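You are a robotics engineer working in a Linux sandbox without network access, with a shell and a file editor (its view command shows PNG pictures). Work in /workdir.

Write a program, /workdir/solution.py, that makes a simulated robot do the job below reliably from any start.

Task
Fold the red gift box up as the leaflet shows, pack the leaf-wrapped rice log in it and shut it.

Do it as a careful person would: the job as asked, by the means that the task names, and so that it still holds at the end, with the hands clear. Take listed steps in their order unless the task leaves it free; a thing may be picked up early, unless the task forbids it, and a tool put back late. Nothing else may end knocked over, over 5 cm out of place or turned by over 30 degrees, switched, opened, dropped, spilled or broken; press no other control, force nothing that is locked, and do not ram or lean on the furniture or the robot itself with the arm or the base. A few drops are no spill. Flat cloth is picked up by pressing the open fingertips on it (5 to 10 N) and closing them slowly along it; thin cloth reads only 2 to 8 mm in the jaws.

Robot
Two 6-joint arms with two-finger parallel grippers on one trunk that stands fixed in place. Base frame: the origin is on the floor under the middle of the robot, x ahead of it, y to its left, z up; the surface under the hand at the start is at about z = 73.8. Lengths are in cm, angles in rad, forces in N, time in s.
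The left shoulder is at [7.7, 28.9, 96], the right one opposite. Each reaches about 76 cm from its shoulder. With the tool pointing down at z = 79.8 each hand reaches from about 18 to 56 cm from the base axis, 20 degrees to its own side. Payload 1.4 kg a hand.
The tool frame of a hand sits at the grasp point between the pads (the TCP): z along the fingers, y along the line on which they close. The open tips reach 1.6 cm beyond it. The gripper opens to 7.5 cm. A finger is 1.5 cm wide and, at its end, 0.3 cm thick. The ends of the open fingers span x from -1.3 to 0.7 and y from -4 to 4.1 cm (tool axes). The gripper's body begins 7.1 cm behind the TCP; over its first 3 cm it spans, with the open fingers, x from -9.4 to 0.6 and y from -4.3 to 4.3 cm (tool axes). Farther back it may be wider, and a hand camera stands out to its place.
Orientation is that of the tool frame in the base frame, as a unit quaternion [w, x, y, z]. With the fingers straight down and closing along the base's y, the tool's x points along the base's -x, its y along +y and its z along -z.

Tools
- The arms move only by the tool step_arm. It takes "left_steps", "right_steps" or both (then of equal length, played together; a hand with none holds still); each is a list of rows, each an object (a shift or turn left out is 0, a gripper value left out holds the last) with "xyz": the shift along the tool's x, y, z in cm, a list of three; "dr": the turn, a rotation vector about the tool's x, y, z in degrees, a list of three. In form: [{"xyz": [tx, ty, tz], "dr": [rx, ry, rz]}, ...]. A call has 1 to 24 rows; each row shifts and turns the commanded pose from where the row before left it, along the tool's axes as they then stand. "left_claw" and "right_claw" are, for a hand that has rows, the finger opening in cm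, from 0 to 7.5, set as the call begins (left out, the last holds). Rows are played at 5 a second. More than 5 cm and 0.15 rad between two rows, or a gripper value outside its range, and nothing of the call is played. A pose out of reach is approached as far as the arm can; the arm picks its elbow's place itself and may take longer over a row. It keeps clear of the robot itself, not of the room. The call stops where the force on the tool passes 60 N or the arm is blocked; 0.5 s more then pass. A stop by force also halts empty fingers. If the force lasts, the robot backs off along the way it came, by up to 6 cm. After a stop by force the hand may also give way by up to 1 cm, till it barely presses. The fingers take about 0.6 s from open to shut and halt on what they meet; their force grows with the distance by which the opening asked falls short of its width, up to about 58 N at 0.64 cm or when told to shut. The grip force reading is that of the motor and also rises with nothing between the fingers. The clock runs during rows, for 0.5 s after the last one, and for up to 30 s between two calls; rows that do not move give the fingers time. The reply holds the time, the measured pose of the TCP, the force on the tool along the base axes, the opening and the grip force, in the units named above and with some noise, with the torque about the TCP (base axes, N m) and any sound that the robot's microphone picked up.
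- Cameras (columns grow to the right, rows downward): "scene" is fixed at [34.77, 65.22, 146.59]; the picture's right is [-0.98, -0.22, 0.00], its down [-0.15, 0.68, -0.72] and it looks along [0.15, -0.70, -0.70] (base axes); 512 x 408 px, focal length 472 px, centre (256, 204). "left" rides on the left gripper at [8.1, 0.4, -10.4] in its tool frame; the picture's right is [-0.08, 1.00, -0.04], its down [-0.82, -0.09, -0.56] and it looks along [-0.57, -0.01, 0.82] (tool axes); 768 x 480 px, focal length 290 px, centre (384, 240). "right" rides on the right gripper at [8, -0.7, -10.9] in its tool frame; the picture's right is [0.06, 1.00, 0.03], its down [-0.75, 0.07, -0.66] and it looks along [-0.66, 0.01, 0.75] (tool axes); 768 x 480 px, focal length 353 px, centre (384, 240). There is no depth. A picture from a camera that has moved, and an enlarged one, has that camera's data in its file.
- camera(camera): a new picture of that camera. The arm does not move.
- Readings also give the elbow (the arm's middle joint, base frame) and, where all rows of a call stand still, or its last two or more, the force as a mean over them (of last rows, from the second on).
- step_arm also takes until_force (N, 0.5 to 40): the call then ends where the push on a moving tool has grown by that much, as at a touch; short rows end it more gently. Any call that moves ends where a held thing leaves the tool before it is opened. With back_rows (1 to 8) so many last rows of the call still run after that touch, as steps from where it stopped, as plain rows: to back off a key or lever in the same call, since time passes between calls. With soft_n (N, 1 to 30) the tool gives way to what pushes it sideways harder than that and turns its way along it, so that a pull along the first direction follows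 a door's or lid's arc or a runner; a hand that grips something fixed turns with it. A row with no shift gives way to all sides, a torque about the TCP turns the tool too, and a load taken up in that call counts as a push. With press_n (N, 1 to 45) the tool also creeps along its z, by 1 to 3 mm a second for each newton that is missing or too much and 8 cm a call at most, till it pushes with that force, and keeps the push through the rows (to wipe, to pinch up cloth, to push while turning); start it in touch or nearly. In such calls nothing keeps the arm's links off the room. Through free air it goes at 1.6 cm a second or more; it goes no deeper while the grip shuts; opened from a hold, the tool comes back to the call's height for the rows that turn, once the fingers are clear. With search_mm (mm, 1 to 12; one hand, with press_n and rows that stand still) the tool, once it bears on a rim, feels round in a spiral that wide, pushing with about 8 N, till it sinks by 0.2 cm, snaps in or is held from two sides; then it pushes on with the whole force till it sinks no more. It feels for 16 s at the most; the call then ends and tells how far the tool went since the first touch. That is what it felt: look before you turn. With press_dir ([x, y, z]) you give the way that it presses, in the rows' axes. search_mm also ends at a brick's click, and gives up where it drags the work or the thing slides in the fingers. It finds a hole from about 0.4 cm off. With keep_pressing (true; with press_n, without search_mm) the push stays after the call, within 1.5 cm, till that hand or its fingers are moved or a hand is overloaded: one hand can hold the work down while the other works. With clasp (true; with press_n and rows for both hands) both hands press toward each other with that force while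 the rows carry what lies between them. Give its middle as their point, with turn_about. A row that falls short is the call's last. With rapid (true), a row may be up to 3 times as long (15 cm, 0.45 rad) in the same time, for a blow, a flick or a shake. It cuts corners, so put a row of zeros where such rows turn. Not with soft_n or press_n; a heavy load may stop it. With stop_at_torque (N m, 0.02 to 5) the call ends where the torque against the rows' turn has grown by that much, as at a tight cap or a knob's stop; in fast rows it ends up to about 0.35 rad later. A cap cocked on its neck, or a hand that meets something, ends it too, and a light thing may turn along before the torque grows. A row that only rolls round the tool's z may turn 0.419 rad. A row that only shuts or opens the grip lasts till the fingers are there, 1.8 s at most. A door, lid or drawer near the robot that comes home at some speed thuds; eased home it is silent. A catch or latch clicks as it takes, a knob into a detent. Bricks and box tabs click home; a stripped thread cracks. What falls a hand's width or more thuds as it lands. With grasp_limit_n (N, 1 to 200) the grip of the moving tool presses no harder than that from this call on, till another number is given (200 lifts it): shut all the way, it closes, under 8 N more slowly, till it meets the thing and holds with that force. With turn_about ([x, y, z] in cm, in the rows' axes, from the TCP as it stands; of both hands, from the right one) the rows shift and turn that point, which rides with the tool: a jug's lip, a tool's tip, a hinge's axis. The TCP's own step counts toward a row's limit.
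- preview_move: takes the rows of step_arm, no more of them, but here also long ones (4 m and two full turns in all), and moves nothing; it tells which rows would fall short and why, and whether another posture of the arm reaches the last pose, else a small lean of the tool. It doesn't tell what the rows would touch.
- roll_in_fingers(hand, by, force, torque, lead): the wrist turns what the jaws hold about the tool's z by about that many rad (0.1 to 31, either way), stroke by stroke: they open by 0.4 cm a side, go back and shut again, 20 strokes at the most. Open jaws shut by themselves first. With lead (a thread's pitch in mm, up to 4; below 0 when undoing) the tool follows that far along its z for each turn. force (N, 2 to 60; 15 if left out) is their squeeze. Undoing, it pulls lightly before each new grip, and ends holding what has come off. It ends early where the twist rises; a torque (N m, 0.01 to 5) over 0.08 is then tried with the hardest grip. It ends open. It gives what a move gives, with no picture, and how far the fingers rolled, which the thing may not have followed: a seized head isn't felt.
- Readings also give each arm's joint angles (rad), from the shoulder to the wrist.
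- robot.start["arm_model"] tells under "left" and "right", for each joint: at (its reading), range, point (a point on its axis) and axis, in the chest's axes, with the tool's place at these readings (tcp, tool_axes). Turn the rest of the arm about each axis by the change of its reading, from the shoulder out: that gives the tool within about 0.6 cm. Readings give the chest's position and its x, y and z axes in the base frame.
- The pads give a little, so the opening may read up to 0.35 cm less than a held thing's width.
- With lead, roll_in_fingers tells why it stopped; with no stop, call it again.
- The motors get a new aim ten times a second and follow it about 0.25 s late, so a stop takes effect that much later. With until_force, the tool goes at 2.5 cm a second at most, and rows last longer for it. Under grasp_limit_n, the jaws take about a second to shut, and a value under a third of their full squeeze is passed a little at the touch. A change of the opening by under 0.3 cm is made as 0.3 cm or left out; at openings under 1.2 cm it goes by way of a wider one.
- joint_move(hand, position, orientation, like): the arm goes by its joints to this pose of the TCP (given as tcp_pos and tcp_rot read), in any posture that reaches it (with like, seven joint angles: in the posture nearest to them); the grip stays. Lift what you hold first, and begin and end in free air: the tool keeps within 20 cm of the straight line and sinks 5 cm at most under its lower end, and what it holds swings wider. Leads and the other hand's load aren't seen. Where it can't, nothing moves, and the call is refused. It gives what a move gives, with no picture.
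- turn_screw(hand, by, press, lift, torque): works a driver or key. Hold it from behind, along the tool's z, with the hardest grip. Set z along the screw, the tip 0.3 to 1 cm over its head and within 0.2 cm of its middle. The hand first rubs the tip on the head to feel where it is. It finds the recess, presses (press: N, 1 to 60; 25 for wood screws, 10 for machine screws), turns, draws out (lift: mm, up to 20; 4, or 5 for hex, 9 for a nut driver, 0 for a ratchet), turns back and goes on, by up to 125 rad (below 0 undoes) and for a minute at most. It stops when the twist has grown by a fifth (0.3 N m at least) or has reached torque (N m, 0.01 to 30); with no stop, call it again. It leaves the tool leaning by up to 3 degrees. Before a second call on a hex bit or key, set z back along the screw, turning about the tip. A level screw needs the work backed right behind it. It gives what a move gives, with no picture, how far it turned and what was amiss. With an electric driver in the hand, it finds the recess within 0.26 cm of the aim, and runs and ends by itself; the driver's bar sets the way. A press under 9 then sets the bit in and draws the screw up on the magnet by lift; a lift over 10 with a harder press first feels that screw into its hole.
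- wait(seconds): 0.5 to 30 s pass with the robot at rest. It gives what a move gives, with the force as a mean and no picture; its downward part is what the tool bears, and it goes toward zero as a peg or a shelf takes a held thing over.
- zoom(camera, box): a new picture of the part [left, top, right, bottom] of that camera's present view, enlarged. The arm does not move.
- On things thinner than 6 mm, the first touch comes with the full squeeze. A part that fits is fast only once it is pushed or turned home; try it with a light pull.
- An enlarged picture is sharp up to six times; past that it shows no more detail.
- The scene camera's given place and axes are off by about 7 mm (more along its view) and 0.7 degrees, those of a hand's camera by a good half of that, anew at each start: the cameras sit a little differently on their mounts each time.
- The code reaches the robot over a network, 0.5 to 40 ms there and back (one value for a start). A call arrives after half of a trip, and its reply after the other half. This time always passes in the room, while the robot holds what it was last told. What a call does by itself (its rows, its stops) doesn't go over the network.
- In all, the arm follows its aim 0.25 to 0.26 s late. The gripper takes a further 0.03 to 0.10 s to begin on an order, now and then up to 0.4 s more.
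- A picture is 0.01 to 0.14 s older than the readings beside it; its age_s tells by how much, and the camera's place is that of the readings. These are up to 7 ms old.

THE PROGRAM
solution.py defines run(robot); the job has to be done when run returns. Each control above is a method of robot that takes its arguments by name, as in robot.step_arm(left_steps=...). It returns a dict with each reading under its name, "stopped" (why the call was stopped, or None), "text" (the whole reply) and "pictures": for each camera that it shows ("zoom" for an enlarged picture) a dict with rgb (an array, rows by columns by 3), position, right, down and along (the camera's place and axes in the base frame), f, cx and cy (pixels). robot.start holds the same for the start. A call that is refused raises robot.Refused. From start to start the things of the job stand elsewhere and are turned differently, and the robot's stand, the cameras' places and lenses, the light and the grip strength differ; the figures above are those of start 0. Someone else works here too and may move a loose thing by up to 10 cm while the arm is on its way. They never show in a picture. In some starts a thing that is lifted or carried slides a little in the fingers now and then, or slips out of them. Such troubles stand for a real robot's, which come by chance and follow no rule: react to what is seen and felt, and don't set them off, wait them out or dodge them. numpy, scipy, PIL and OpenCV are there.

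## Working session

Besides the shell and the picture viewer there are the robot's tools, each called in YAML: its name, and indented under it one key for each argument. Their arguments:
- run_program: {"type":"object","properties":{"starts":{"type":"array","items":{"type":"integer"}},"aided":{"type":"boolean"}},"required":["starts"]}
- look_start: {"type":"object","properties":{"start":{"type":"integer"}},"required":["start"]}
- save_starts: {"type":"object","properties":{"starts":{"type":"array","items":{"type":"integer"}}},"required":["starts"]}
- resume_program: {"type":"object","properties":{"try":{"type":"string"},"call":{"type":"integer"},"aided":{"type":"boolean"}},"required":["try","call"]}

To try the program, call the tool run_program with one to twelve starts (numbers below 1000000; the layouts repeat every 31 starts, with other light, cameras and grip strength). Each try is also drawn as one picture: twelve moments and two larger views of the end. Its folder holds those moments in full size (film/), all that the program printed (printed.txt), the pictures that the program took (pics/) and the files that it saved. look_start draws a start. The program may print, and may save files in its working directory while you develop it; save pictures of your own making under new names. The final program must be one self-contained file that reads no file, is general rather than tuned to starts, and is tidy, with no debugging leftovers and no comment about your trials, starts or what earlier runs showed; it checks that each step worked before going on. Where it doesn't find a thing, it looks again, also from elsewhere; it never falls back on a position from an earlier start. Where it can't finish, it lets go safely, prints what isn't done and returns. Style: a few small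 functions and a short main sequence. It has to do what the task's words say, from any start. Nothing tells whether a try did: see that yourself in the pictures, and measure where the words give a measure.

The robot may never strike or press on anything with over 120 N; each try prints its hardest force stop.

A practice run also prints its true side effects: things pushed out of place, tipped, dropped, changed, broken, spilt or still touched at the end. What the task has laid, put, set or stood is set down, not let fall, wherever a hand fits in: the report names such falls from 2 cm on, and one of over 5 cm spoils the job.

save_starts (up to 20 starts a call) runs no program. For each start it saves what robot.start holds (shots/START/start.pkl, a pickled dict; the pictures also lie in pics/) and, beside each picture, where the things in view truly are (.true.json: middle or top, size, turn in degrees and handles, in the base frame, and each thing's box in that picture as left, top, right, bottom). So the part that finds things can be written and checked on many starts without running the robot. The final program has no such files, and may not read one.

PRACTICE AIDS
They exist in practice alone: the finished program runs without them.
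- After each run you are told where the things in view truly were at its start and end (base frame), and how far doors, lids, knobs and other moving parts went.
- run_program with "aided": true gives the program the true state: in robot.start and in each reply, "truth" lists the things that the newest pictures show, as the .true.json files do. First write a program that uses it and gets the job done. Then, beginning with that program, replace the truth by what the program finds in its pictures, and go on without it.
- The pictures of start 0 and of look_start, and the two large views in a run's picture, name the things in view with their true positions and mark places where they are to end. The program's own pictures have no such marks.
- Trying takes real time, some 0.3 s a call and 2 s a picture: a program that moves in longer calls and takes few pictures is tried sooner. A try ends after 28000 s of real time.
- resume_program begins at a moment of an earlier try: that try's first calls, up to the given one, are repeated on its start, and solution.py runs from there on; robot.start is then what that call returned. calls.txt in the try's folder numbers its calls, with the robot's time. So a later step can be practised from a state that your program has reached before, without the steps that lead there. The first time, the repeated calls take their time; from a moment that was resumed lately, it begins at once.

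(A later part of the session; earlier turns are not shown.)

```bash
cd /workdir; cat dev/h_steps.py; cat dev/dbg.py; tail -5 solution.py
```

```text
# ---------------------------------------------------------------- the steps

def apart(place, other):
    """How far two places differ, a turn counting as its way at 20 cm."""
    return np.linalg.norm(np.r_[place[:2] - other[:2], 40 * np.sin((place[2] - other[2]) / 2)])


def expect(rig, bends=(), place=None):
    """Note what a move should have done to the box, so that the hands keep clear of it."""
    before = rig.box.edges()
    rig.box = Box(rig.box.place if place is None else place, {**rig.box.angles, **dict(bends)})
    rig.things["box"] = np.pad(np.r_[before, rig.box.edges()], ((0, 0), (0, 1)), constant_values=0.5)
    return rig.box


def survey(rig, bends=(), place=None):
    """Look how the box stands now, given what a move should have done to it."""
    box = expect(rig, bends, place)
    stand_by(rig)
    for _ in range(3):
        around = np.r_[box.edges(), Box(box.place).edges(), [box.at(5, 0, 21)]]
        before, box = box, find_box(box, [rig.look(rig.left), rig.look(rig.right), rig.overview(around)], bends)
        if apart(box.place, before.place) < 5:
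            break
    rig.box = box
    rig.things["box"] = np.pad(box.edges(), ((0, 0), (0, 1)))
    return box


def until(rig, done, tries, failure):
    """Yields the box as last seen for as long as it isn't done."""
    for _ in range(tries):
        if done(rig.box):
            return
        yield rig.box
    if not done(rig.box):
        raise Trouble(failure)


def set_up(rig):
    box = Box(calibrate(rig))
    rig.edge, rig.centre, rig.log_spot = find_room([rig.overview()] + [s[0] for arm in rig.arms for s in arm.sightings], box, spot_log(rig))
    say(rig,'cal %s %s %s'%(pl(box),rig.centre,rig.log_spot)); print([a.errors for a in rig.arms])
    put_log_aside(rig)
    rig.things["log"] = np.c_[laid(rig.log_spot, [(u, 0, 2) for u in (-4, 0, 4)]), [3] * 3]
    rig.box = box
    for arm in rig.arms: arm.sightings=[]


def lay_ready(rig):
    """Slide the blank between the hands with its lid to the left, and calibrate them there."""
    goal = vec(rig.centre[0], 6, np.radians(94))
    bring_blank(rig, Box(spot_blank(rig)[0]), goal)
    rig.box, rig.goal = Box(calibrate(rig)), goal; print([a.errors for a in rig.arms])
    for arm in rig.arms: arm.sightings=[]
    survey(rig)


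def put_in_place(rig):
    for box in until(rig, lambda box: apart(box.place, rig.goal) < 3, 4, "the box could not be slid into place"):
        if box.angles["front"] > 60:
            turn_box(rig, box, rig.goal)
        else:
            bring_blank(rig, box, rig.goal)
        survey(rig, place=rig.goal)


def raise_front(rig):
    for box in until(rig, lambda box: box.angles["front"] > 70, 12, "the front wall does not stay up"):
        pry(rig, rig.left, box, "front", -4, 90, 143, hold=4)
        survey(rig, {"front": min(box.angles["front"] + 20, 86)})
    lay_wall_over(rig, rig.box, 166)
    survey(rig, {"front": 88, "left front ear": -6, "right front ear": -6})


def raise_back(rig):
    for box in until(rig, lambda box: box.angles["tuck"] > 10, 10, "the tuck flap could not be lifted"):
        pry(rig, rig.left, box, "tuck", 2, 90, 60, most=42)
        survey(rig, {"tuck": box.angles["tuck"] + 12})
    for box in until(rig, lambda box: box.angles["back"] > 74, 3, "the back wall does not stay up"):
        hold_down(rig, rig.right, box.at(1.5, 1), box.hand(90, 25, 0, 3))
        wall, slope = box.angles["back"], box.angles["back"] + box.angles["lid"]
        if slope < 25:
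            lift_lid(rig, box)
            wall, slope = 37, 39
        else:
            fly(rig, rig.left, on_lid(box, wall, slope + 2, 18), 4.5)
        bend_back_wall(rig, box, wall, slope, 148, 4)
        survey(rig, {"back": 82, "lid": -8})


def face_front(rig):
    rig.goal = vec(np.clip(np.polyval(rig.edge, 3) + 8.5, 42, 45), 3, 0)
    put_in_place(rig)


def lift_sides(rig):
    for arm in rig.arms:
        inner = arm.name + " inner"
        for box in until(rig, lambda box: box.slope(inner) > 8.5, 10, "a side could not be lifted"):
            pry(rig, arm, box, inner, 1.5 * arm.side, 180, 50, most=35)
            survey(rig, {inner: 12})


def release(rig, arm):
    rig.holder = None
    rig.grip(arm, 4, grasp_limit_n=200)
    lift_off(rig, arm)


def fold_ears(rig):
    for (arm, holder), (bend, hold) in itertools.product((rig.arms[::-1], rig.arms), ((162, 3), (172, 5), (178, 8))):
        box = rig.box
        loose = [wall for wall in ("back", "front") if box.angles[f"{arm.name} {wall} ear"] < 86]
        if loose:
            hold_down(rig, holder, box.at(-1.2, -4.6 * arm.side), box.hand(180, 14, 90 * arm.side, 25))
            for wall in loose:
                fold_ear(rig, arm, box, wall, bend, hold)
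            lift_off(rig, holder)
            survey(rig, {f"{arm.name} {wall} ear": 92 for wall in loose})
    if min(rig.box.angles[name] for name in NAMES if name.endswith("ear")) < 78:
        raise Trouble("an ear does not stay in")


def locked(box, arm):
    return box.angles[arm.name + " outer"] > 84 and box.slope(arm.name + " inner") > 167


def roll_side(rig, arm):
    parts = outer, _, inner = [f"{arm.name} {part}" for part in ("outer", "top", "inner")]
    for box in until(rig, lambda box: locked(box, arm), 6, "a side does not lock"):
        if box.angles[outer] < 25:
            scoop_side(rig, arm, box)
            after = 45, 5, 20
        elif box.slope(inner) < 70:
            tip_side(rig, arm, box)
            lock_side(rig, arm, box)
            after = 52, 30, 75
        else:
            iron_side(rig, arm, box)
            lock_side(rig, arm, box)
            after = 90, 90, 90
        survey(rig, dict(zip(parts, after)))
    release(rig, rig.holder)


def hold_back_wall(rig):
    for box in until(rig, lambda box: rig.holder and box.angles["back"] > 85, 4, "the back wall could not be held upright"):
        if rig.holder:
            release(rig, rig.holder)
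            box = survey(rig, {"back": 78})
        hold_ear(rig, rig.right, box, "back")
        rig.holder = rig.right
        survey(rig, {"back": 89, "right back ear": 90})


def roll_left(rig):
    hold_ear(rig, rig.right, rig.box, "front")
    release(rig, rig.right)
    survey(rig, {"front": 87})
    hold_back_wall(rig)
    roll_side(rig, rig.left)


def roll_right(rig):
    stand_by(rig)
    hold_side(rig, rig.left, rig.box)
    rig.holder = rig.left
    survey(rig)
    roll_side(rig, rig.right)


def pack(rig):
    for box in until(rig, lambda box: np.linalg.norm(spot_log(rig)[:2] - box.place[:2]) < 4, 4, "the log is not in the box"):
        pack_log(rig, box)
        survey(rig)
    rig.things.pop("log", None)


def fold_flaps(rig):
    for box in until(rig, lambda box: box.angles["tuck"] > 48, 3, "the tuck flap does not stay bent"):
        hold_wing(rig, rig.right, box)
        expect(rig, {"lid": 0})
        fold_tuck(rig, box, 115)
        draw_back(rig, rig.right, 5, 9)
        survey(rig, {"lid": -5, "tuck": 60})
    for arm in rig.arms:
        wing = arm.name + " wing"
        for box in until(rig, lambda box: box.angles[wing] > 86, 3, "a wing does not stay bent"):
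            fold_wing(rig, arm, box, 1.05)
            survey(rig, {wing: 95})


def shut(rig):
    for box in until(rig, lambda box: box.angles["lid"] > 85, 3, "the lid does not stay shut"):
        shut_lid(rig, box, 123)
        survey(rig, {"lid": 90, "tuck": 92})


def hands_off(rig):
    """Let go of everything and draw both hands clear."""
    rig.holder = None
    for arm in sorted(rig.arms, key=lambda arm: -arm.tip()[0][2]):
        with contextlib.suppress(Trouble):
            if arm.tip()[0][2] < 22:
                draw_back(rig, arm, min(arm.opening + 2.5, 7.5), 7)
        with contextlib.suppress(Trouble):
            stand_by(rig, arm)


def carry_out(rig, step):
    """Do a step, starting it afresh when it goes wrong. Returns whether it is done."""
    for attempt in range(3):
        try:
            if rig.goal is not None:
                if attempt:
                    survey(rig, rig.box.angles)
                put_in_place(rig)
            step(rig)
            return True
        except (Trouble, rig.robot.Refused) as trouble:
            print(f"Trouble in {step.__name__}: {trouble}"); where(trouble)
            hands_off(rig)
    return False


STEPS = set_up, lay_ready, raise_front, raise_back, face_front, lift_sides, fold_ears, roll_left, roll_right, pack, fold_flaps, shut

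import pickle, os, time, copy
np.set_printoptions(precision=2, suppress=True, linewidth=220)
SHORT={'front wall':'F','back wall':'B','lid':'lid','tuck flap':'tuck','left front ear':'eFL','right front ear':'eFR','left back ear':'eBL','right back ear':'eBR','left outer wall':'oL','left wall top':'tL','left inner wall':'iL','right outer wall':'oR','right wall top':'tR','right inner wall':'iR','left lid wing':'wL','right lid wing':'wR'}
class Spy:
    def __init__(s,robot,n=0):
        s.r=robot; s.start=robot.start; s.Refused=robot.Refused; s.T={}; s.n=n; s.take(robot.start)
    def take(s,r):
        s.fresh={t['name'] for t in r.get('truth') or []}; s.__dict__.setdefault('lately',[]).append(s.fresh)
        for t in r.get('truth') or []: s.T[t['name']]=t
    def __getattr__(s,k):
        def f(**a):
            r=getattr(s.r,k)(**a); s.n+=1; s.take(r)
            if k in('step_arm','wait','joint_move'):
                extra=[l for l in r['text'].split('\n') if not l.startswith(('time:','left_','right_','chest','left joints allow','right joints allow','stops so far'))]
                if extra or r['stopped']: print('   !!',s.n,(r['stopped'] or '')[:90],*[e.replace('out of reach, approached as far as the arm can','oor')[:110] for e in extra])
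            return r
        return f
    def changed(s,k):
        a=round(s.T['red gift box '+k]['now']); d=s.__dict__.setdefault('last',{})
        if d.get(k)==a: return False
        d[k]=a; return True
    def state(s):
        b=s.T.get('red gift box')
        if not b: return ''
        return 'box %s %d t%d '%(b['centre'],(b['yaw']+90+180)%360-180,b['tilt'])+' '.join('%s=%d%s'%(v,round(s.T['red gift box '+k]['now']),'' if 'red gift box '+k in s.fresh else '?') for k,v in SHORT.items() if 'red gift box '+k in s.T and abs(s.T['red gift box '+k]['now'])>=1.5 and s.changed(k))
def say(rig,tag,arm=None):
    s=rig.robot
    print('#%d %s'%(s.n,tag),*(['tip',arm.tip()[0],'aim',arm.tip(arm.aim)[0],'F',arm.force.round(0)] if arm else []),s.state())
import sys, types
_m=sys.modules['_sol']=types.ModuleType('_sol')
for _n,_c in list(globals().items()):
    if isinstance(_c,type) and _c.__module__==__name__: _c.__module__='_sol'; setattr(_m,_n,_c)
def save(rig,tag,**kw):
    r=rig.robot; rig.robot=None
    pickle.dump((rig,r.n,r.T,kw),open('%s.pkl'%tag,'wb')); rig.robot=r
    print('SAVED',tag,'call',r.n)
def restore(robot,path):
    rig,n,T,kw=pickle.load(open('/workdir/runs/'+path+'.pkl','rb'))
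    if robot is not None:
        rig.robot=Spy(robot,n); T.update(rig.robot.T); rig.robot.T=T
    return rig,kw
def peek(rig,p,r=8):
    return rig.overview(np.array(p)+np.array(list(itertools.product((-r,r),(-r,r),(0,r*0.7)))))
def draw(box,views,name=None,size=420):
    tiles=[]
    for v in views:
        seen,px,n=box.outline(v); allp=v.project(box.edges())
        lo=np.clip(allp.min(0)-10,0,None).astype(int); hi=np.minimum(allp.max(0)+10,v.rgb.shape[1::-1]).astype(int)
        s=size/max(hi-lo); im=cv2.resize(v.rgb[lo[1]:hi[1],lo[0]:hi[0]],None,fx=s,fy=s,interpolation=cv2.INTER_CUBIC)
        c=contrast(v,px,n,1.5)[1].max(1)
        for p,k in zip(px,c): cv2.circle(im,tuple(int(a) for a in((p-lo+0.5)*s)),1,(0,255,0) if k>0.07 else (0,0,255),-1)
        tiles.append(np.pad(im,((0,max(0,size+1-im.shape[0])),(0,0),(0,0))))
    im=np.hstack(tiles)
    if name: cv2.imwrite(name+'.png',im[...,::-1])
    return im
def pl(box): return '%s %.1f '%(box.place[:2],box.heading)+' '.join('%s=%.0f'%(AB[k],a) for k,a in box.angles.items() if abs(a)>3)
def guarded(f):
    def run(robot):
        try: f(robot)
        except Exception as e:
            import traceback; print('CRASH',repr(e),[(x.name,x.lineno) for x in traceback.extract_tb(e.__traceback__)][1:])
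    return run
def shot(rig,box,tag,arm=None,c=(5,0),r=16):
    peek(rig,box.at(*c),r); say(rig,tag,arm)
TRUE={n:'red gift box '+(n.replace('wing','lid wing').replace('top','wall top')+(' wall' if n.split()[-1] in('front','back','outer','inner') else ' flap' if n=='tuck' else '')) for n in NAMES[1:]}
def true_box(rig):
    s=rig.robot; b=s.T['red gift box']
    return Box(vec(*b['centre'][:2],np.radians(b['yaw']+90)),{n:(s.T[TRUE[n]]['now'] if n!='base' and TRUE[n] in s.T else 0.0) for n in NAMES})
_find_box=find_box; RIG=[]
AB={n:SHORT[TRUE[n][13:]] for n in NAMES[1:]}
def find_box(box,V,names):
    if not RIG: return _find_box(box,V,names)
    rig=RIG[0]; s=rig.robot; raw=[(v.rgb,v.f,v.centre,v.p,v.R) for v in V]
    new=_find_box(box,V,names)
    if not s.T: print('#%d seen'%s.n,pl(new)); return new
    fresh=set().union(*s.lately[-3:]); true=true_box(rig)
    if not hasattr(rig,'off'): rig.off=Box(new.place-true.place).place; print('off',rig.off)
    true=true.changed(rig.off); e=Box(new.place-true.place).place
    if apart(new.place,true.place)<1.5: rig.off=rig.off+0.5*e
    pickle.dump((raw,box.place,box.angles,true.place,true.angles,[n for n in NAMES[1:] if TRUE[n] in fresh],list(names)),open('sv%d.pkl'%s.n,'wb'))
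    bad=' '.join('%s%s:%.0f>%.0f'%(AB[n],'' if TRUE[n] in fresh else '?',true.slope(n),new.slope(n)) for n in NAMES[1:] if 'top' not in n and abs(new.slope(n)-true.slope(n))>(3 if n in names else 7) and not('ear' in n and true.angles[n.split()[0]+' outer']>80))
    say(rig,'survey %s %.0f %s {%s}'%(new.place[:2].round(1),new.heading,'OFF%s'%e if apart(new.place,true.place)>0.7 else '',bad))
    return new
def where(e):
    import traceback; print('   at',[(x.name,x.lineno) for x in traceback.extract_tb(e.__traceback__)][1:])
def own(rig,arm,tag,cam=None):
    rig.look(cam or arm); say(rig,tag,arm)
def stages(robot,first=None,last=None):
    if first: rig=restore(robot,first)[0]; rig.__dict__.setdefault('edge',(-0.2,36)); names=[f.__name__ for f in STEPS]; todo=STEPS[names.index(first.split('/')[1])+1:]
    else: rig=Rig(Spy(robot)); todo=STEPS
    RIG[:]=[rig]
    for step in todo:
        if not carry_out(rig,step): print('GAVE UP'); break
        save(rig,step.__name__)
        if step.__name__==last: break
    return rig
_print=print
def print(*a,**k):
    if 'fake' in sys.argv[0] or sys.argv[0].startswith('/tmp/t'): return _print(*a,**k)
    with open('log.txt','a') as f: _print(*a,file=f,**k)
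def closeup(rig,arm,point,half=30):
    v=rig.look(arm); c=v.project(point); return rig.robot.zoom(camera=arm.name,box=[int(c[0]-1.6*half),int(c[1]-half),int(c[0]+1.6*half),int(c[1]+half)])
def midway(robot,state,n,first,last=None,holder=None):
    rig=restore(robot,state)[0]
    if 'fake' not in sys.argv[0]:
        rig.note(robot.start) if 'left_tcp_pos' in robot.start else rig.note(rig.robot.wait(seconds=0.5))
        rig.robot.n+=n-pickle.load(open('/workdir/runs/'+state+'.pkl','rb'))[1]
        for arm in rig.arms: rig.anchor(arm)
    RIG[:]=[rig]; rig.box=true_box(rig).changed(rig.off) if 0 else rig.box
    stand_by(rig); [rig.look(a) for a in rig.arms]; rig.overview(); rig.box=true_box(rig).changed(rig.off)
    survey(rig); names=[f.__name__ for f in STEPS]
    for step in STEPS[names.index(first):]:
        if not carry_out(rig,step): print('GAVE UP'); break
        save(rig,step.__name__)
        if step.__name__==last: break
        save(rig,step.__name__)
        if step.__name__==last: break

@guarded
def run(robot): stages(robot,'082_start9/fold_ears')
```

```bash
cd /workdir; cat dev/a_core.py dev/e_moves.py
```

```text
import contextlib
import functools
import itertools
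import re

import cv2
import numpy as np
from scipy.optimize import least_squares, minimize
from scipy.spatial.distance import cdist
from scipy.spatial.transform import Rotation

TABLE_GUESS = 73.8
UP = np.array([0.0, 0.0, 1.0])
TIP = np.array([0.0, 0.0, 1.6])
JOINTS = [0, 1, 3, 4, 5, 6]
SAG = np.radians([0, 0.08, 0.06, 0.6, 0.7, 0.3])
STIFFNESS = np.array([80, 80, 80, 10, 10, 10])
FRICTION_LAG = np.array([6, 8, 10, 10, 6, 7]) / 1000


class Trouble(Exception):
    """A step did not work."""


# ---------------------------------------------------------------- geometry

def vec(*parts):
    return np.array(parts, float)


def unit(v):
    v = np.asarray(v, float)
    return v / (np.linalg.norm(v, axis=-1, keepdims=True) + 1e-12)


def rot(v):
    return cv2.Rodrigues(np.asarray(v, float))[0]


def rotvec(R):
    return Rotation.from_matrix(R).as_rotvec()


def heading(deg):
    return vec(np.cos(np.radians(deg)), np.sin(np.radians(deg)), 0)


def bearing(v):
    return np.degrees(np.arctan2(v[1], v[0]))


def attitude(camera, lean=0.0, toward=0.0, slant=0.0):
    """Tool axes: fingers down with the camera side at heading `camera`, the wrist swung to that side
    by `slant`, and then all swung by `lean` so that the fingers point toward heading `toward` (degrees)."""
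    x = heading(camera)
    return (rot(np.cross(-UP, heading(toward)) * np.radians(lean)) @ rot(np.cross(UP, x) * np.radians(slant))
            @ np.c_[x, np.cross(-UP, x), -UP])


class View:
    """A picture with the place and axes of its camera."""

    def __init__(self, picture):
        self.rgb = picture["rgb"]
        self.smooth = cv2.GaussianBlur(self.rgb.astype(np.float32), (0, 0), 0.7)
        self.f = picture["f"]
        self.centre = vec(picture["cx"], picture["cy"]) - 0.5
        self.p = np.array(picture["position"], float)
        self.R = Rotation.from_matrix(np.c_[picture["right"], picture["down"], picture["along"]]).as_matrix()

    def project(self, points, pose=None):
        p, R = pose or (self.p, self.R)
        d = (points - p) @ R
        return self.centre + self.f * d[..., :2] / np.maximum(d[..., 2:], 0.5)

    def ray(self, pixel):
        d = (np.asarray(pixel, float) - self.centre) / self.f
        return np.concatenate([d, np.ones(d.shape[:-1] + (1,))], -1) @ self.R.T

    def colours(self, pixels):
        """The colours at a grid of pixels; not a number outside the picture."""
        if not len(pixels):
            return np.zeros(pixels.shape[:2] + (3,))
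        return cv2.remap(self.smooth, np.float32(pixels), None, cv2.INTER_LINEAR, borderValue=(np.nan,) * 3)


# -------------------------------------------------------------------- arms

class Arm:
    """One arm. `chain` is what the motors read; `tip` is where the fingertips
    truly are, in a frame that has the table top at z = 0."""

    def __init__(self, start, name):
        model, chest = start["arm_model"][name], np.array(start["chest position"])
        self.name, self.side = name, 1 if name == "left" else -1
        self.zero = np.array(model["at"])[JOINTS]
        self.limits = np.array(model["range"])[JOINTS]
        self.points = np.array(model["point"])[JOINTS] + chest
        self.axes = unit(np.array(model["axis"])[JOINTS])
        self.tool = np.array(model["tcp"]) + chest, Rotation.from_matrix(np.array(model["tool_axes"]).T).as_matrix()
        eye = View(start["pictures"][name])
        self.mount = self.tool[1].T @ (eye.p - self.tool[0]), self.tool[1].T @ eye.R
        self.errors = np.zeros(15)
        self.sightings = []
        self.q = self.aim = self.zero

    def chain(self, q):
        R, t, points, axes = np.eye(3), np.zeros(3), [], []
        for axis, point, turn in zip(self.axes, self.points, q - self.zero):
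            points.append(R @ point + t)
            axes.append(R @ axis)
            R = R @ rot(axis * turn)
            t = points[-1] - R @ point
        return R @ self.tool[0] + t, R @ self.tool[1], np.array(points), np.array(axes)

    def inverse(self, p, R, q, limits=None, point=0 * TIP, turn_weight=20):
        """The joint angles that come nearest to a pose of a point of the tool, and by how much they miss it (cm, rad)."""
        weight, (low, high) = np.repeat([1, turn_weight], 3), (self.limits if limits is None else limits).T
        for _ in range(40):
            at, axes_now, points, axes = self.chain(q)
            at = at + axes_now @ point
            miss = np.r_[p - at, cv2.Rodrigues(R @ axes_now.T)[0].ravel()]
            J = np.c_[np.cross(axes, at - points), axes].T * weight[:, None]
            stuck = step = np.zeros(6)
            for _ in range(2):
                free = np.linalg.solve(J.T @ J + np.diag(1 + stuck), J.T @ (miss * weight) + stuck * step)
                free /= max(1, abs(free).max() / 0.4)
                step = np.clip(free, low - q, high - q)
                stuck = 1e6 * (step != free)
            q = q + step
            if abs(step).max() < 1e-4:
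                break
        return q, np.linalg.norm(miss.reshape(2, 3), axis=1)

    def sag(self, q):
        p, R, points, axes = self.chain(q)
        places = np.array([points[0], points[1:3].mean(0), points[2:4].mean(0), 0.2 * points[3] + 0.8 * points[4],
                           points[5] - 3.5 * R[:, 2], p + R @ [-4, 0, -9]])
        weights = vec(0, 14.4, 9.6, 4.6, 3.9, 6.9)
        levers = np.array([weights[j:] @ (places[j:] - points[j]) for j in range(6)]) / 100
        return SAG * (axes * np.cross(levers, -UP)).sum(1)

    def tip(self, q=None, errors=None, sag=None):
        q = self.q if q is None else q
        errors = self.errors if errors is None else errors
        p, R = self.chain(q + errors[:6] + (self.sag(q) if sag is None else sag))[:2]
        return p + errors[6:9] - TABLE_GUESS * UP + R @ TIP, R

    def eye_in_tool(self, errors):
        return self.mount[0] + errors[9:12] - TIP, rot(errors[12:]) @ self.mount[1]

    def eye(self, q, errors=None, sag=None):
        errors = self.errors if errors is None else errors
        (p, R), (at, axes) = self.tip(q, errors, sag), self.eye_in_tool(errors)
        return p + R @ at, R @ axes

    def reach(self, p, R, seed, margin=0.0, give=0.2):
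        """Motor angles that put the fingertips at a point, turned by at most `give` from the given axes, or None."""
        limits, offsets = self.limits + [margin, -margin], self.errors[:6] + self.sag(seed)
        limits[2, 0], q = 0.7, seed + offsets
        for turn_weight in (20, 2) if give else (20,):
            q, miss = self.inverse(p + TABLE_GUESS * UP - self.errors[6:9], R, q, limits + offsets[:, None], TIP, turn_weight)
            if miss[0] < 0.05 + give / turn_weight and miss[1] < 0.003 + give:
                return np.clip(q - self.errors[:6] - self.sag(q - self.errors[:6]), *self.limits.T)
        return None

    def swing(self, start, end):
        """Motor angles along the straight way of the joints."""
        count = 1
        while True:
            track = np.linspace(start, end, count + 1)
            poses = [self.chain(step)[:2] for step in track]
            size = max(max(np.linalg.norm(a[0] - b[0]) / 4.0, np.linalg.norm(rotvec(a[1].T @ b[1])) / 0.14)
                       for a, b in zip(poses, poses[1:]))
            if size <= 1:
                return list(track[1:])
            count = int(count * size) + 1

    def bulk(self, q):
        """Balls (centre and radius) that enclose the hand and the forearm."""
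        p, R, points, _ = self.chain(q + self.errors[:6])
        half = self.opening / 2
        hand = np.array([(x, side * (half + y), z, r) for side in (1, -1) for x, y, z, r in (
            (0, 0, 0.8, 0.9), (-1, 0, -1.4, 1.7), (-2.3, 0.3, -4.2, 2.6))]
            + [(-4.4, 0, -9, 5.6), (-4.4, 0, -15, 5), (8.5, 0, -11, 3.3), (3, 0, -13, 2.5)])
        balls = np.r_[np.c_[p + hand[:, :3] @ R.T, hand[:, 3]], np.c_[np.r_[np.linspace(*points[2:4], 5), points[4:5]], [5] * 6]]
        return balls + np.r_[self.errors[6:9] - TABLE_GUESS * UP, 0]

    def pressing(self, p, R, force, point=None):
        """The pose to aim at so that the soft arm, held back at (p, R), pushes with a force at a point."""
        q = self.reach(p, R, self.aim)
        if q is None:
            return p, R
        tcp, axes_now, points, axes = self.chain(q)
        levers = tcp + axes_now @ TIP + (0 if point is None else point - p) - points
        return self.tip(q + (axes * np.cross(levers / 100, force)).sum(1) / STIFFNESS)


class Rig:
    """Both arms, the cameras, and what is known of the work."""
    holder = box = goal = edge = centre = log_spot = None

    def __init__(self, robot):
        self.robot = robot
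        self.arms = self.left, self.right = [Arm(robot.start, name) for name in ("left", "right")]
        self.scene = View(robot.start["pictures"]["scene"])
        self.scene.p = self.scene.p - TABLE_GUESS * UP
        self.things = {}
        self.note(robot.start)

    def note(self, reply):
        self.reply = reply
        for arm in self.arms:
            w, x, y, z = reply[arm.name + "_tcp_rot"]
            arm.q = arm.inverse(np.array(reply[arm.name + "_tcp_pos"]), Rotation.from_quat([x, y, z, w]).as_matrix(),
                                np.array(reply[arm.name + "_joint angles"])[JOINTS])[0]
            arm.force = np.array(reply[arm.name + "_contact_force"])
            arm.opening = reply[arm.name + "_grip_width"]

    def play(self, tracks, claws=None, **options):
        """Run each arm through its list of motor angles, one row each."""
        count = max(len(track) for track in tracks.values())
        for first in range(0, count, 24):
            call = dict(options)
            for arm, track in tracks.items():
                rows = call[arm.name + "_steps"] = []
                for i in range(first, min(first + 24, count)):
                    p, R = arm.chain(arm.aim)[:2]
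                    arm.aim = track[min(i, len(track) - 1)]
                    to, axes = arm.chain(arm.aim)[:2]
                    rows.append({"xyz": (R.T @ (to - p)).tolist(), "dr": np.degrees(rotvec(R.T @ axes)).tolist()})
                if (claws or {}).get(arm) is not None:
                    call[arm.name + "_claw"] = float(claws[arm])
            self.note(self.robot.step_arm(**call))
            why = self.reply["stopped"] or ""
            if why or "out of reach" in self.reply["text"]:
                for arm in self.arms:
                    if arm in tracks or arm.name in why:
                        self.anchor(arm)
                slip = re.search(r"row (\d+).*left the tool", why)
                rest = slip and {arm: track[first + int(slip[1]) - 1:] or track[-1:] for arm, track in tracks.items()}
                return slip and self.play({arm: arm.swing(arm.aim, t[0]) + t[1:] for arm, t in rest.items()}, claws, **options)
        return True

    def anchor(self, arm):
        """Rows are relative: after one was cut short, give the arm a known aim again."""
        arm.aim = np.clip(arm.q, *(arm.limits + [0.01, -0.01]).T)
        p, R = arm.chain(arm.aim)[:2]
        try:
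            self.note(self.robot.joint_move(hand=arm.name, position=p.tolist(), like=np.insert(arm.aim, 2, 0).tolist(),
                                            orientation=np.roll(Rotation.from_matrix(R).as_quat(), 1).tolist()))
        except self.robot.Refused as refusal:
            print(f"The {arm.name} arm's aim stays uncertain: {refusal}")

    def track(self, arm, poses, pace=2.5):
        """Motor angles along straight lines through fingertip poses, each joint leading by what friction holds it back."""
        q, track = arm.q, [arm.aim]
        p, R = arm.tip(arm.aim)
        for to, axes in poses:
            axes = R if axes is None else axes
            turn = rotvec(axes @ R.T)
            count = int(max(np.linalg.norm(to - p) / pace, np.linalg.norm(turn) / 0.13)) + 1
            for share in np.arange(1, count + 1) / count:
                before, q = q, arm.reach(p + (to - p) * share, rot(turn * share) @ R, q)
                if q is None:
                    raise Trouble(f"the {arm.name} hand cannot reach {np.round(to, 1)}")
                track += arm.swing(track[-1], np.clip(q + FRICTION_LAG * np.tanh((q - before) / 0.005), *arm.limits.T))
            p, R = to, axes
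        return track[1:]

    def move(self, arm, poses, pace=2.5, claw=None, rest=0, **options):
        track = self.track(arm, poses, pace)
        return self.play({arm: track + track[-1:] * rest}, {arm: claw}, **options)

    def grip(self, arm, claw, rows=1, **options):
        return self.play({arm: [arm.aim] * rows}, {arm: claw}, **options)

    def look(self, arm):
        view = View(self.robot.camera(camera=arm.name)["pictures"][arm.name])
        R = view.R @ arm.mount[1].T
        view.q = arm.inverse(view.p - R @ arm.mount[0], R, arm.q)[0]
        view.p, view.R = arm.eye(view.q)
        return view

    def overview(self, points=None):
        """The scene camera's picture, enlarged round the given points."""
        if points is None:
            view = View(self.robot.camera(camera="scene")["pictures"]["scene"])
        else:
            pixels, size = self.scene.project(points), self.scene.rgb.shape[1::-1]
            box = np.r_[np.clip(pixels.min(0) - 8, 0, np.subtract(size, 40)), np.clip(pixels.max(0) + 8, 40, size)]
            view = View(self.robot.zoom(camera="scene", box=[int(b) for b in box])["pictures"]["zoom"])
        view.p, view.R = self.scene.p, self.scene.R
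        return view


# ------------------------------------------------------------ moving things

BALANCE, DRAG_RADIUS = 5.4, 13.5


def posture(arm, p, R, margin=0.06, gives=(0,)):
    """Motor angles for a fingertip pose, tried from several rolls of the wrist, or None."""
    for give, roll in itertools.product(gives, (0, 1.4, -1.4)):
        q = arm.reach(p, R, vec(0.5 * arm.side, 0.6, 1.7, 0.6, 1.57, roll), margin, give)
        if q is not None:
            return q
    return None


def clearance(rig, arm, postures):
    """For each posture, the least gap to the other arm, the things, the table and the robot's stand."""
    other = rig.arms[arm is rig.left]
    fixed = np.concatenate([other.bulk(other.q)] + list(rig.things.values()))
    gaps = []
    for balls in map(arm.bulk, postures):
        x, y, z, r = balls.T
        room = np.min([z, np.maximum(x - 17, z - 12), np.maximum(y + 29, z - 7)], axis=0)
        gaps.append((np.minimum(room, (cdist(balls[:, :3], fixed[:, :3]) - fixed[:, 3]).min(1)) - r).min())
    return np.array(gaps)


def home(arm):
    return vec(28, 25 * arm.side, 26), attitude(124 * arm.side, 36, -56 * arm.side)


def travel(rig, arm, goal, claw=None, rest=0):
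    """Swing an arm to a posture by the shortest of a few ways that keeps clear of everything."""
    stops = [np.clip(q - [turn, lift, 0, -lift, 0, 0], *(arm.limits + [0.05, -0.05]).T)
             for q in (arm.aim, goal) for turn, lift in ((0, 0.25), (0, 0.55), (-0.35 * arm.side, 0.2))]
    stops.insert(3, posture(arm, *home(arm)))
    ways = [np.array([arm.aim, *via, goal]) for count in range(4) for via in itertools.combinations(stops, count)]
    enough, best = min(1.5, *clearance(rig, arm, ways[0])) - 0.3, (-np.inf, None)
    for way in sorted(ways, key=lambda way: np.linalg.norm(np.diff(way, axis=0), axis=1).sum()):
        gap = clearance(rig, arm, np.linspace(way[:-1], way[1:], 12).reshape(-1, 6)).min()
        best = max(best, (gap, way), key=lambda found: found[0])
        if gap > enough:
            break
    track = [q for start, end in zip(best[1], best[1][1:]) for q in arm.swing(start, end)]
    if not rig.play({arm: track + [goal] * rest}, {arm: claw}):
        raise Trouble(f"the {arm.name} arm was stopped on its way")


def fly(rig, arm, pose, claw=None, rest=0):
    goal = posture(arm, *pose, 0.0, (0, 0.2))
    if goal is None:
        raise Trouble(f"the {arm.name} hand cannot reach {np.round(pose[0], 1)}")
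    travel(rig, arm, goal, claw, rest)


def stand_by(rig, *arms):
    """Hands up and aside, their cameras on the work."""
    for arm in arms or rig.arms:
        if arm is not rig.holder and abs(arm.q - posture(arm, *home(arm))).max() > 0.08:
            fly(rig, arm, home(arm), 7.5, rest=2)


def lowest(p, R, opening):
    """Height of the hand's lowest corner."""
    corners = [(x, side * y, -back) for side in (1, -1) for x, y, back in (
        (0.6, opening / 2 + 0.2, 0), (-0.5, opening / 2 + 0.2, 0), (-10, 5, 7), (10.5, 2.5, 9.5), (-8, 3, 20))]
    return (p + np.array(corners) @ R.T)[:, 2].min()


def log_grip(log, pitch, tilt, flip, shift):
    axis = np.degrees(log[2])
    R = rot(heading(axis) * np.radians(tilt)) @ attitude(axis + flip, pitch, axis)
    p = laid(log, (shift, 0, LOG_RADIUS)) + 1.3 * R[:, 2]
    return p - R[:, 2] * max(0.5 - lowest(p, R, 6.0), 0) / -R[2, 2], R


def plan_carry(arm, log, goals, tilts, shift=0.0):
    """The most upright grip that reaches both the log and one of the goals."""
    ways = itertools.product((0, 10, 20, 30, 40, 45), (1, -1), range(-30, 31, 10), (0, 180))
    for pitch, sign, tilt, flip in sorted(ways, key=lambda way: way[0] + 1.6 * abs(way[2])):
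        grips = []
        for options in ([(log, tilt)], [(goal + [0, 0, turn], end) for goal in goals for turn in (0, np.pi)
                                        for end in tilts if abs(end - tilt) <= 20]):
            for place, roll in options:
                p, R = log_grip(place, sign * pitch, roll, flip, -sign * shift)
                if p[2] < 2.3 and all(posture(arm, p + lift * UP, R) is not None for lift in (0, 8)):
                    grips.append((p, R))
                    break
            else:
                break
        if len(grips) == 2:
            return grips
    return None


def spot_log(rig):
    """The log's place, from wherever it shows best."""
    for attempt in range(2):
        views = [rig.overview()] + [rig.look(arm) for arm in rig.arms if attempt]
        place, shown = max(filter(None, map(find_log, views)), key=lambda found: found[1], default=(None, 0))
        if shown > (0.4 if attempt else 0.8):
            return place
        stand_by(rig)
    raise Trouble("the log is not in sight")


def pick_log(rig, plans):
    """Take hold of the log softly, by the first of its plans that works. Returns the arm and its pose at the goal."""
    log = spot_log(rig)
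    for _ in range(6):
        arm, grips = next((plan for plan in plans(log) if plan[1]), (None, None))
        if not grips:
            raise Trouble("the log is out of reach")
        p, R = grips[0]
        stand_by(rig, rig.arms[arm is rig.left])
        fly(rig, arm, (p + 8 * UP, R), 7.5, rest=2)
        seen = find_log(rig.look(arm), log, 18)
        before, log = log, seen[0] if seen and seen[1] > 0.7 else spot_log(rig)
        if np.linalg.norm(log[:2] - before[:2]) < 1.0 and abs(np.sin(log[2] - before[2])) < 0.12:
            p = p + np.r_[log[:2] - before[:2], 0]
            fly(rig, arm, (p + 8 * UP, R))
            rig.move(arm, [(p, R)], 1.5, rest=1)
            rig.grip(arm, 0, grasp_limit_n=4.5)
            if 3.5 < arm.opening < 5.4:
                return arm, grips[1]
            let_go(rig, arm, 7.5)
            log = spot_log(rig)
    raise Trouble("the log could not be gripped")


def let_go(rig, arm, opening):
    rig.grip(arm, opening, grasp_limit_n=200)
    rig.move(arm, [(arm.tip(arm.aim)[0] + 8 * UP, None)], 1.5)
    stand_by(rig, arm)


def put_log_aside(rig):
    """Move the log to its waiting place; from far off, draw it nearer first."""
    def plans(log):
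        goals, tilts = [rig.log_spot + [0, 0, turn] for turn in (0, 0.25, -0.25)], (0, 10, -10, 20, -20)
        yield rig.right, plan_carry(rig.right, log, goals, tilts)
        for shift in (2, 4):
            yield rig.right, plan_carry(rig.right, log, [log - [8, 4, 0]], tilts, shift)
            yield rig.left, plan_carry(rig.left, log, [vec(50, -3, log[2])], tilts, shift)

    for _ in range(5):
        if np.linalg.norm(spot_log(rig)[:2] - rig.log_spot[:2]) < 2.5:
            return
        arm, (p, R) = pick_log(rig, plans)
        rig.move(arm, [(arm.tip(arm.aim)[0] + 1.8 * UP, None), (p + 1.8 * UP, R), (p, R)], 1.2, rest=1)
        let_go(rig, arm, 6.5)
    raise Trouble("the log could not be put aside")


def shove_points():
    """Points on straight and open stretches of the blank's edge, and the way in at each (complex, from its balance)."""
    polygon = np.float32(mirrored(OUTLINE))

    def depth(z):
        return cv2.pointPolygonTest(polygon, (z.real, z.imag), True)

    points, outward = (samples[::3] @ [1, 1j, 0] for samples in outline_samples())
    good = [depth(p + 1.6 * n) < -1.5 and min(depth(p + 1.1j * n), depth(p - 1.1j * n)) > -0.1 for p, n in zip(points, outward)]
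    return points[good, None] - BALANCE, -outward[good, None]


def plan_shove(rig, place, goal):
    """The arm and its fingertips' way for the push that, with one more to follow, brings the blank nearest to a goal."""
    contact, inward = shove_points()
    spin = (contact.conj() * inward).imag / DRAG_RADIUS ** 2 + 1e-9
    turns = np.exp(1j * spin * np.r_[0:4:0.5, 4:20] / (1 + (spin * DRAG_RADIUS) ** 2))
    shifts = inward * (turns - 1) / (1j * spin)
    shoulders, log = np.array([complex(*arm.points[0, :2]) for arm in rig.arms]), rig.things["log"] @ [1, 1j, 0, 0]
    (middle, facing), (aim, aim_facing) = ((complex(*laid(p, (BALANCE, 0, 0))[:2]), np.exp(1j * p[2])) for p in (place, goal))

    def pushes(middle, facing):
        middle, facing = middle + facing * shifts, facing * turns
        finger = middle + facing * contact
        nearer = abs(finger[..., :1] - shoulders).argmin(-1)[..., None]
        out = finger - shoulders[nearer]
        away = np.maximum((facing * inward / out * abs(out)).real, 0)
        safe = (abs(out) + 14 * away ** 2 < 57) & (finger.real > np.maximum(np.polyval(rig.edge, finger.imag) + 3.5, 28))
        miss = np.hypot(abs(middle - aim), 16 * np.angle(facing / aim_facing))
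        return middle, facing, finger, nearer, np.where(np.logical_and.accumulate(safe & (abs(finger - log[1]) > 12), -1), miss, np.inf)

    middles, facings, fingers, nearer, miss = pushes(middle, facing)
    rim = middles[..., None] + facings[..., None] * contact.ravel()
    room = np.min([abs(rim[..., None] - log).min(-1) - 4, rim.imag + 26, rig.centre[0] + 24 - rim.real], 0).min(-1)
    room = np.minimum(room, middles.real - np.polyval(rig.edge, middles.imag) - 6.5)
    cramped = np.maximum.accumulate(np.maximum(min(room[0, 0], 0) - room, 0), -1)
    then = pushes(middles[..., None, None], facings[..., None, None])[-1].min((-2, -1))
    i, j = np.unravel_index((then + 0.3 * miss + 5 * cramped).argmin(), miss.shape)
    rig.pred=middles[i,j]-BALANCE*facings[i,j],np.degrees(np.angle(facings[i,j])),contact[i,0]+BALANCE,inward[i,0]
    way = np.r_[fingers[i, 0] - 1.3 * facing * inward[i], fingers[i, :j + 1]] - 0.35 * inward[i] * np.r_[facing, facings[i, :j + 1]]
    return rig.arms[nearer[i, 0]], np.c_[way.real, way.imag, np.zeros(len(way))]


def shove(rig, arm, way):
    """Draw the shut fingertips over the table along a way, trailing so that they don't dig in."""
    def axes(out, along):
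        lean = np.clip(3 * (np.linalg.norm(out) - 48), 0, 30) * unit(out) - np.clip(10 + 15 * unit(out) @ along, 0, 22) * along
        return attitude(bearing(out) + turned, np.linalg.norm(lean), bearing(lean))

    out, along = (way - arm.points[0]) * [1, 1, 0], unit(np.gradient(way, axis=0))
    turned = 110 * np.sign(np.cross(out[0], along[0])[2])
    turns = list(map(axes, out, along))
    stand_by(rig, rig.arms[arm is rig.left])
    fly(rig, arm, (way[0] + 4 * UP, turns[0]), claw=0)
    rig.move(arm, [(way[0], turns[0])] + [arm.pressing(p, R, 2 * d - 5 * UP) for p, R, d in zip(way, turns, along * (way != way[0]))], 1.2)
    lag = np.clip((way[-1] - arm.tip()[0]) @ along[-1], 0, 3)
    rig.move(arm, [arm.pressing(way[-1], turns[-1], (2 + 0.8 * lag) * along[-1] - 5 * UP)], 1.0)
    print('   lag %.1f %.1f'%(lag,(way[-1]-arm.tip()[0])@along[-1]),arm.force.round(),end=' ')
    rig.move(arm, [(arm.tip()[0] - 0.5 * along[-1] + lift * UP, None) for lift in (0, 4)], 1.5)


def bring_blank(rig, box, goal):
    for _ in range(20):
        if np.linalg.norm(box.place[:2] - goal[:2]) < 1.8 and np.cos(box.place[2] - goal[2]) > np.cos(0.07):
            return box
        shove(rig, *plan_shove(rig, box.place, goal))
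        stand_by(rig)
        views = [rig.look(rig.left), rig.look(rig.right), rig.overview()]
        box = fit_box(Box(search_blank(*views)[0]), views, [], (12, 6, 3)); say(rig,'shoved '+pl(box)+' pred %.0f,%.0f %.0f'%(rig.pred[0].real,rig.pred[0].imag,rig.pred[1]))
    raise Trouble("the flat box could not be slid into reach")
```

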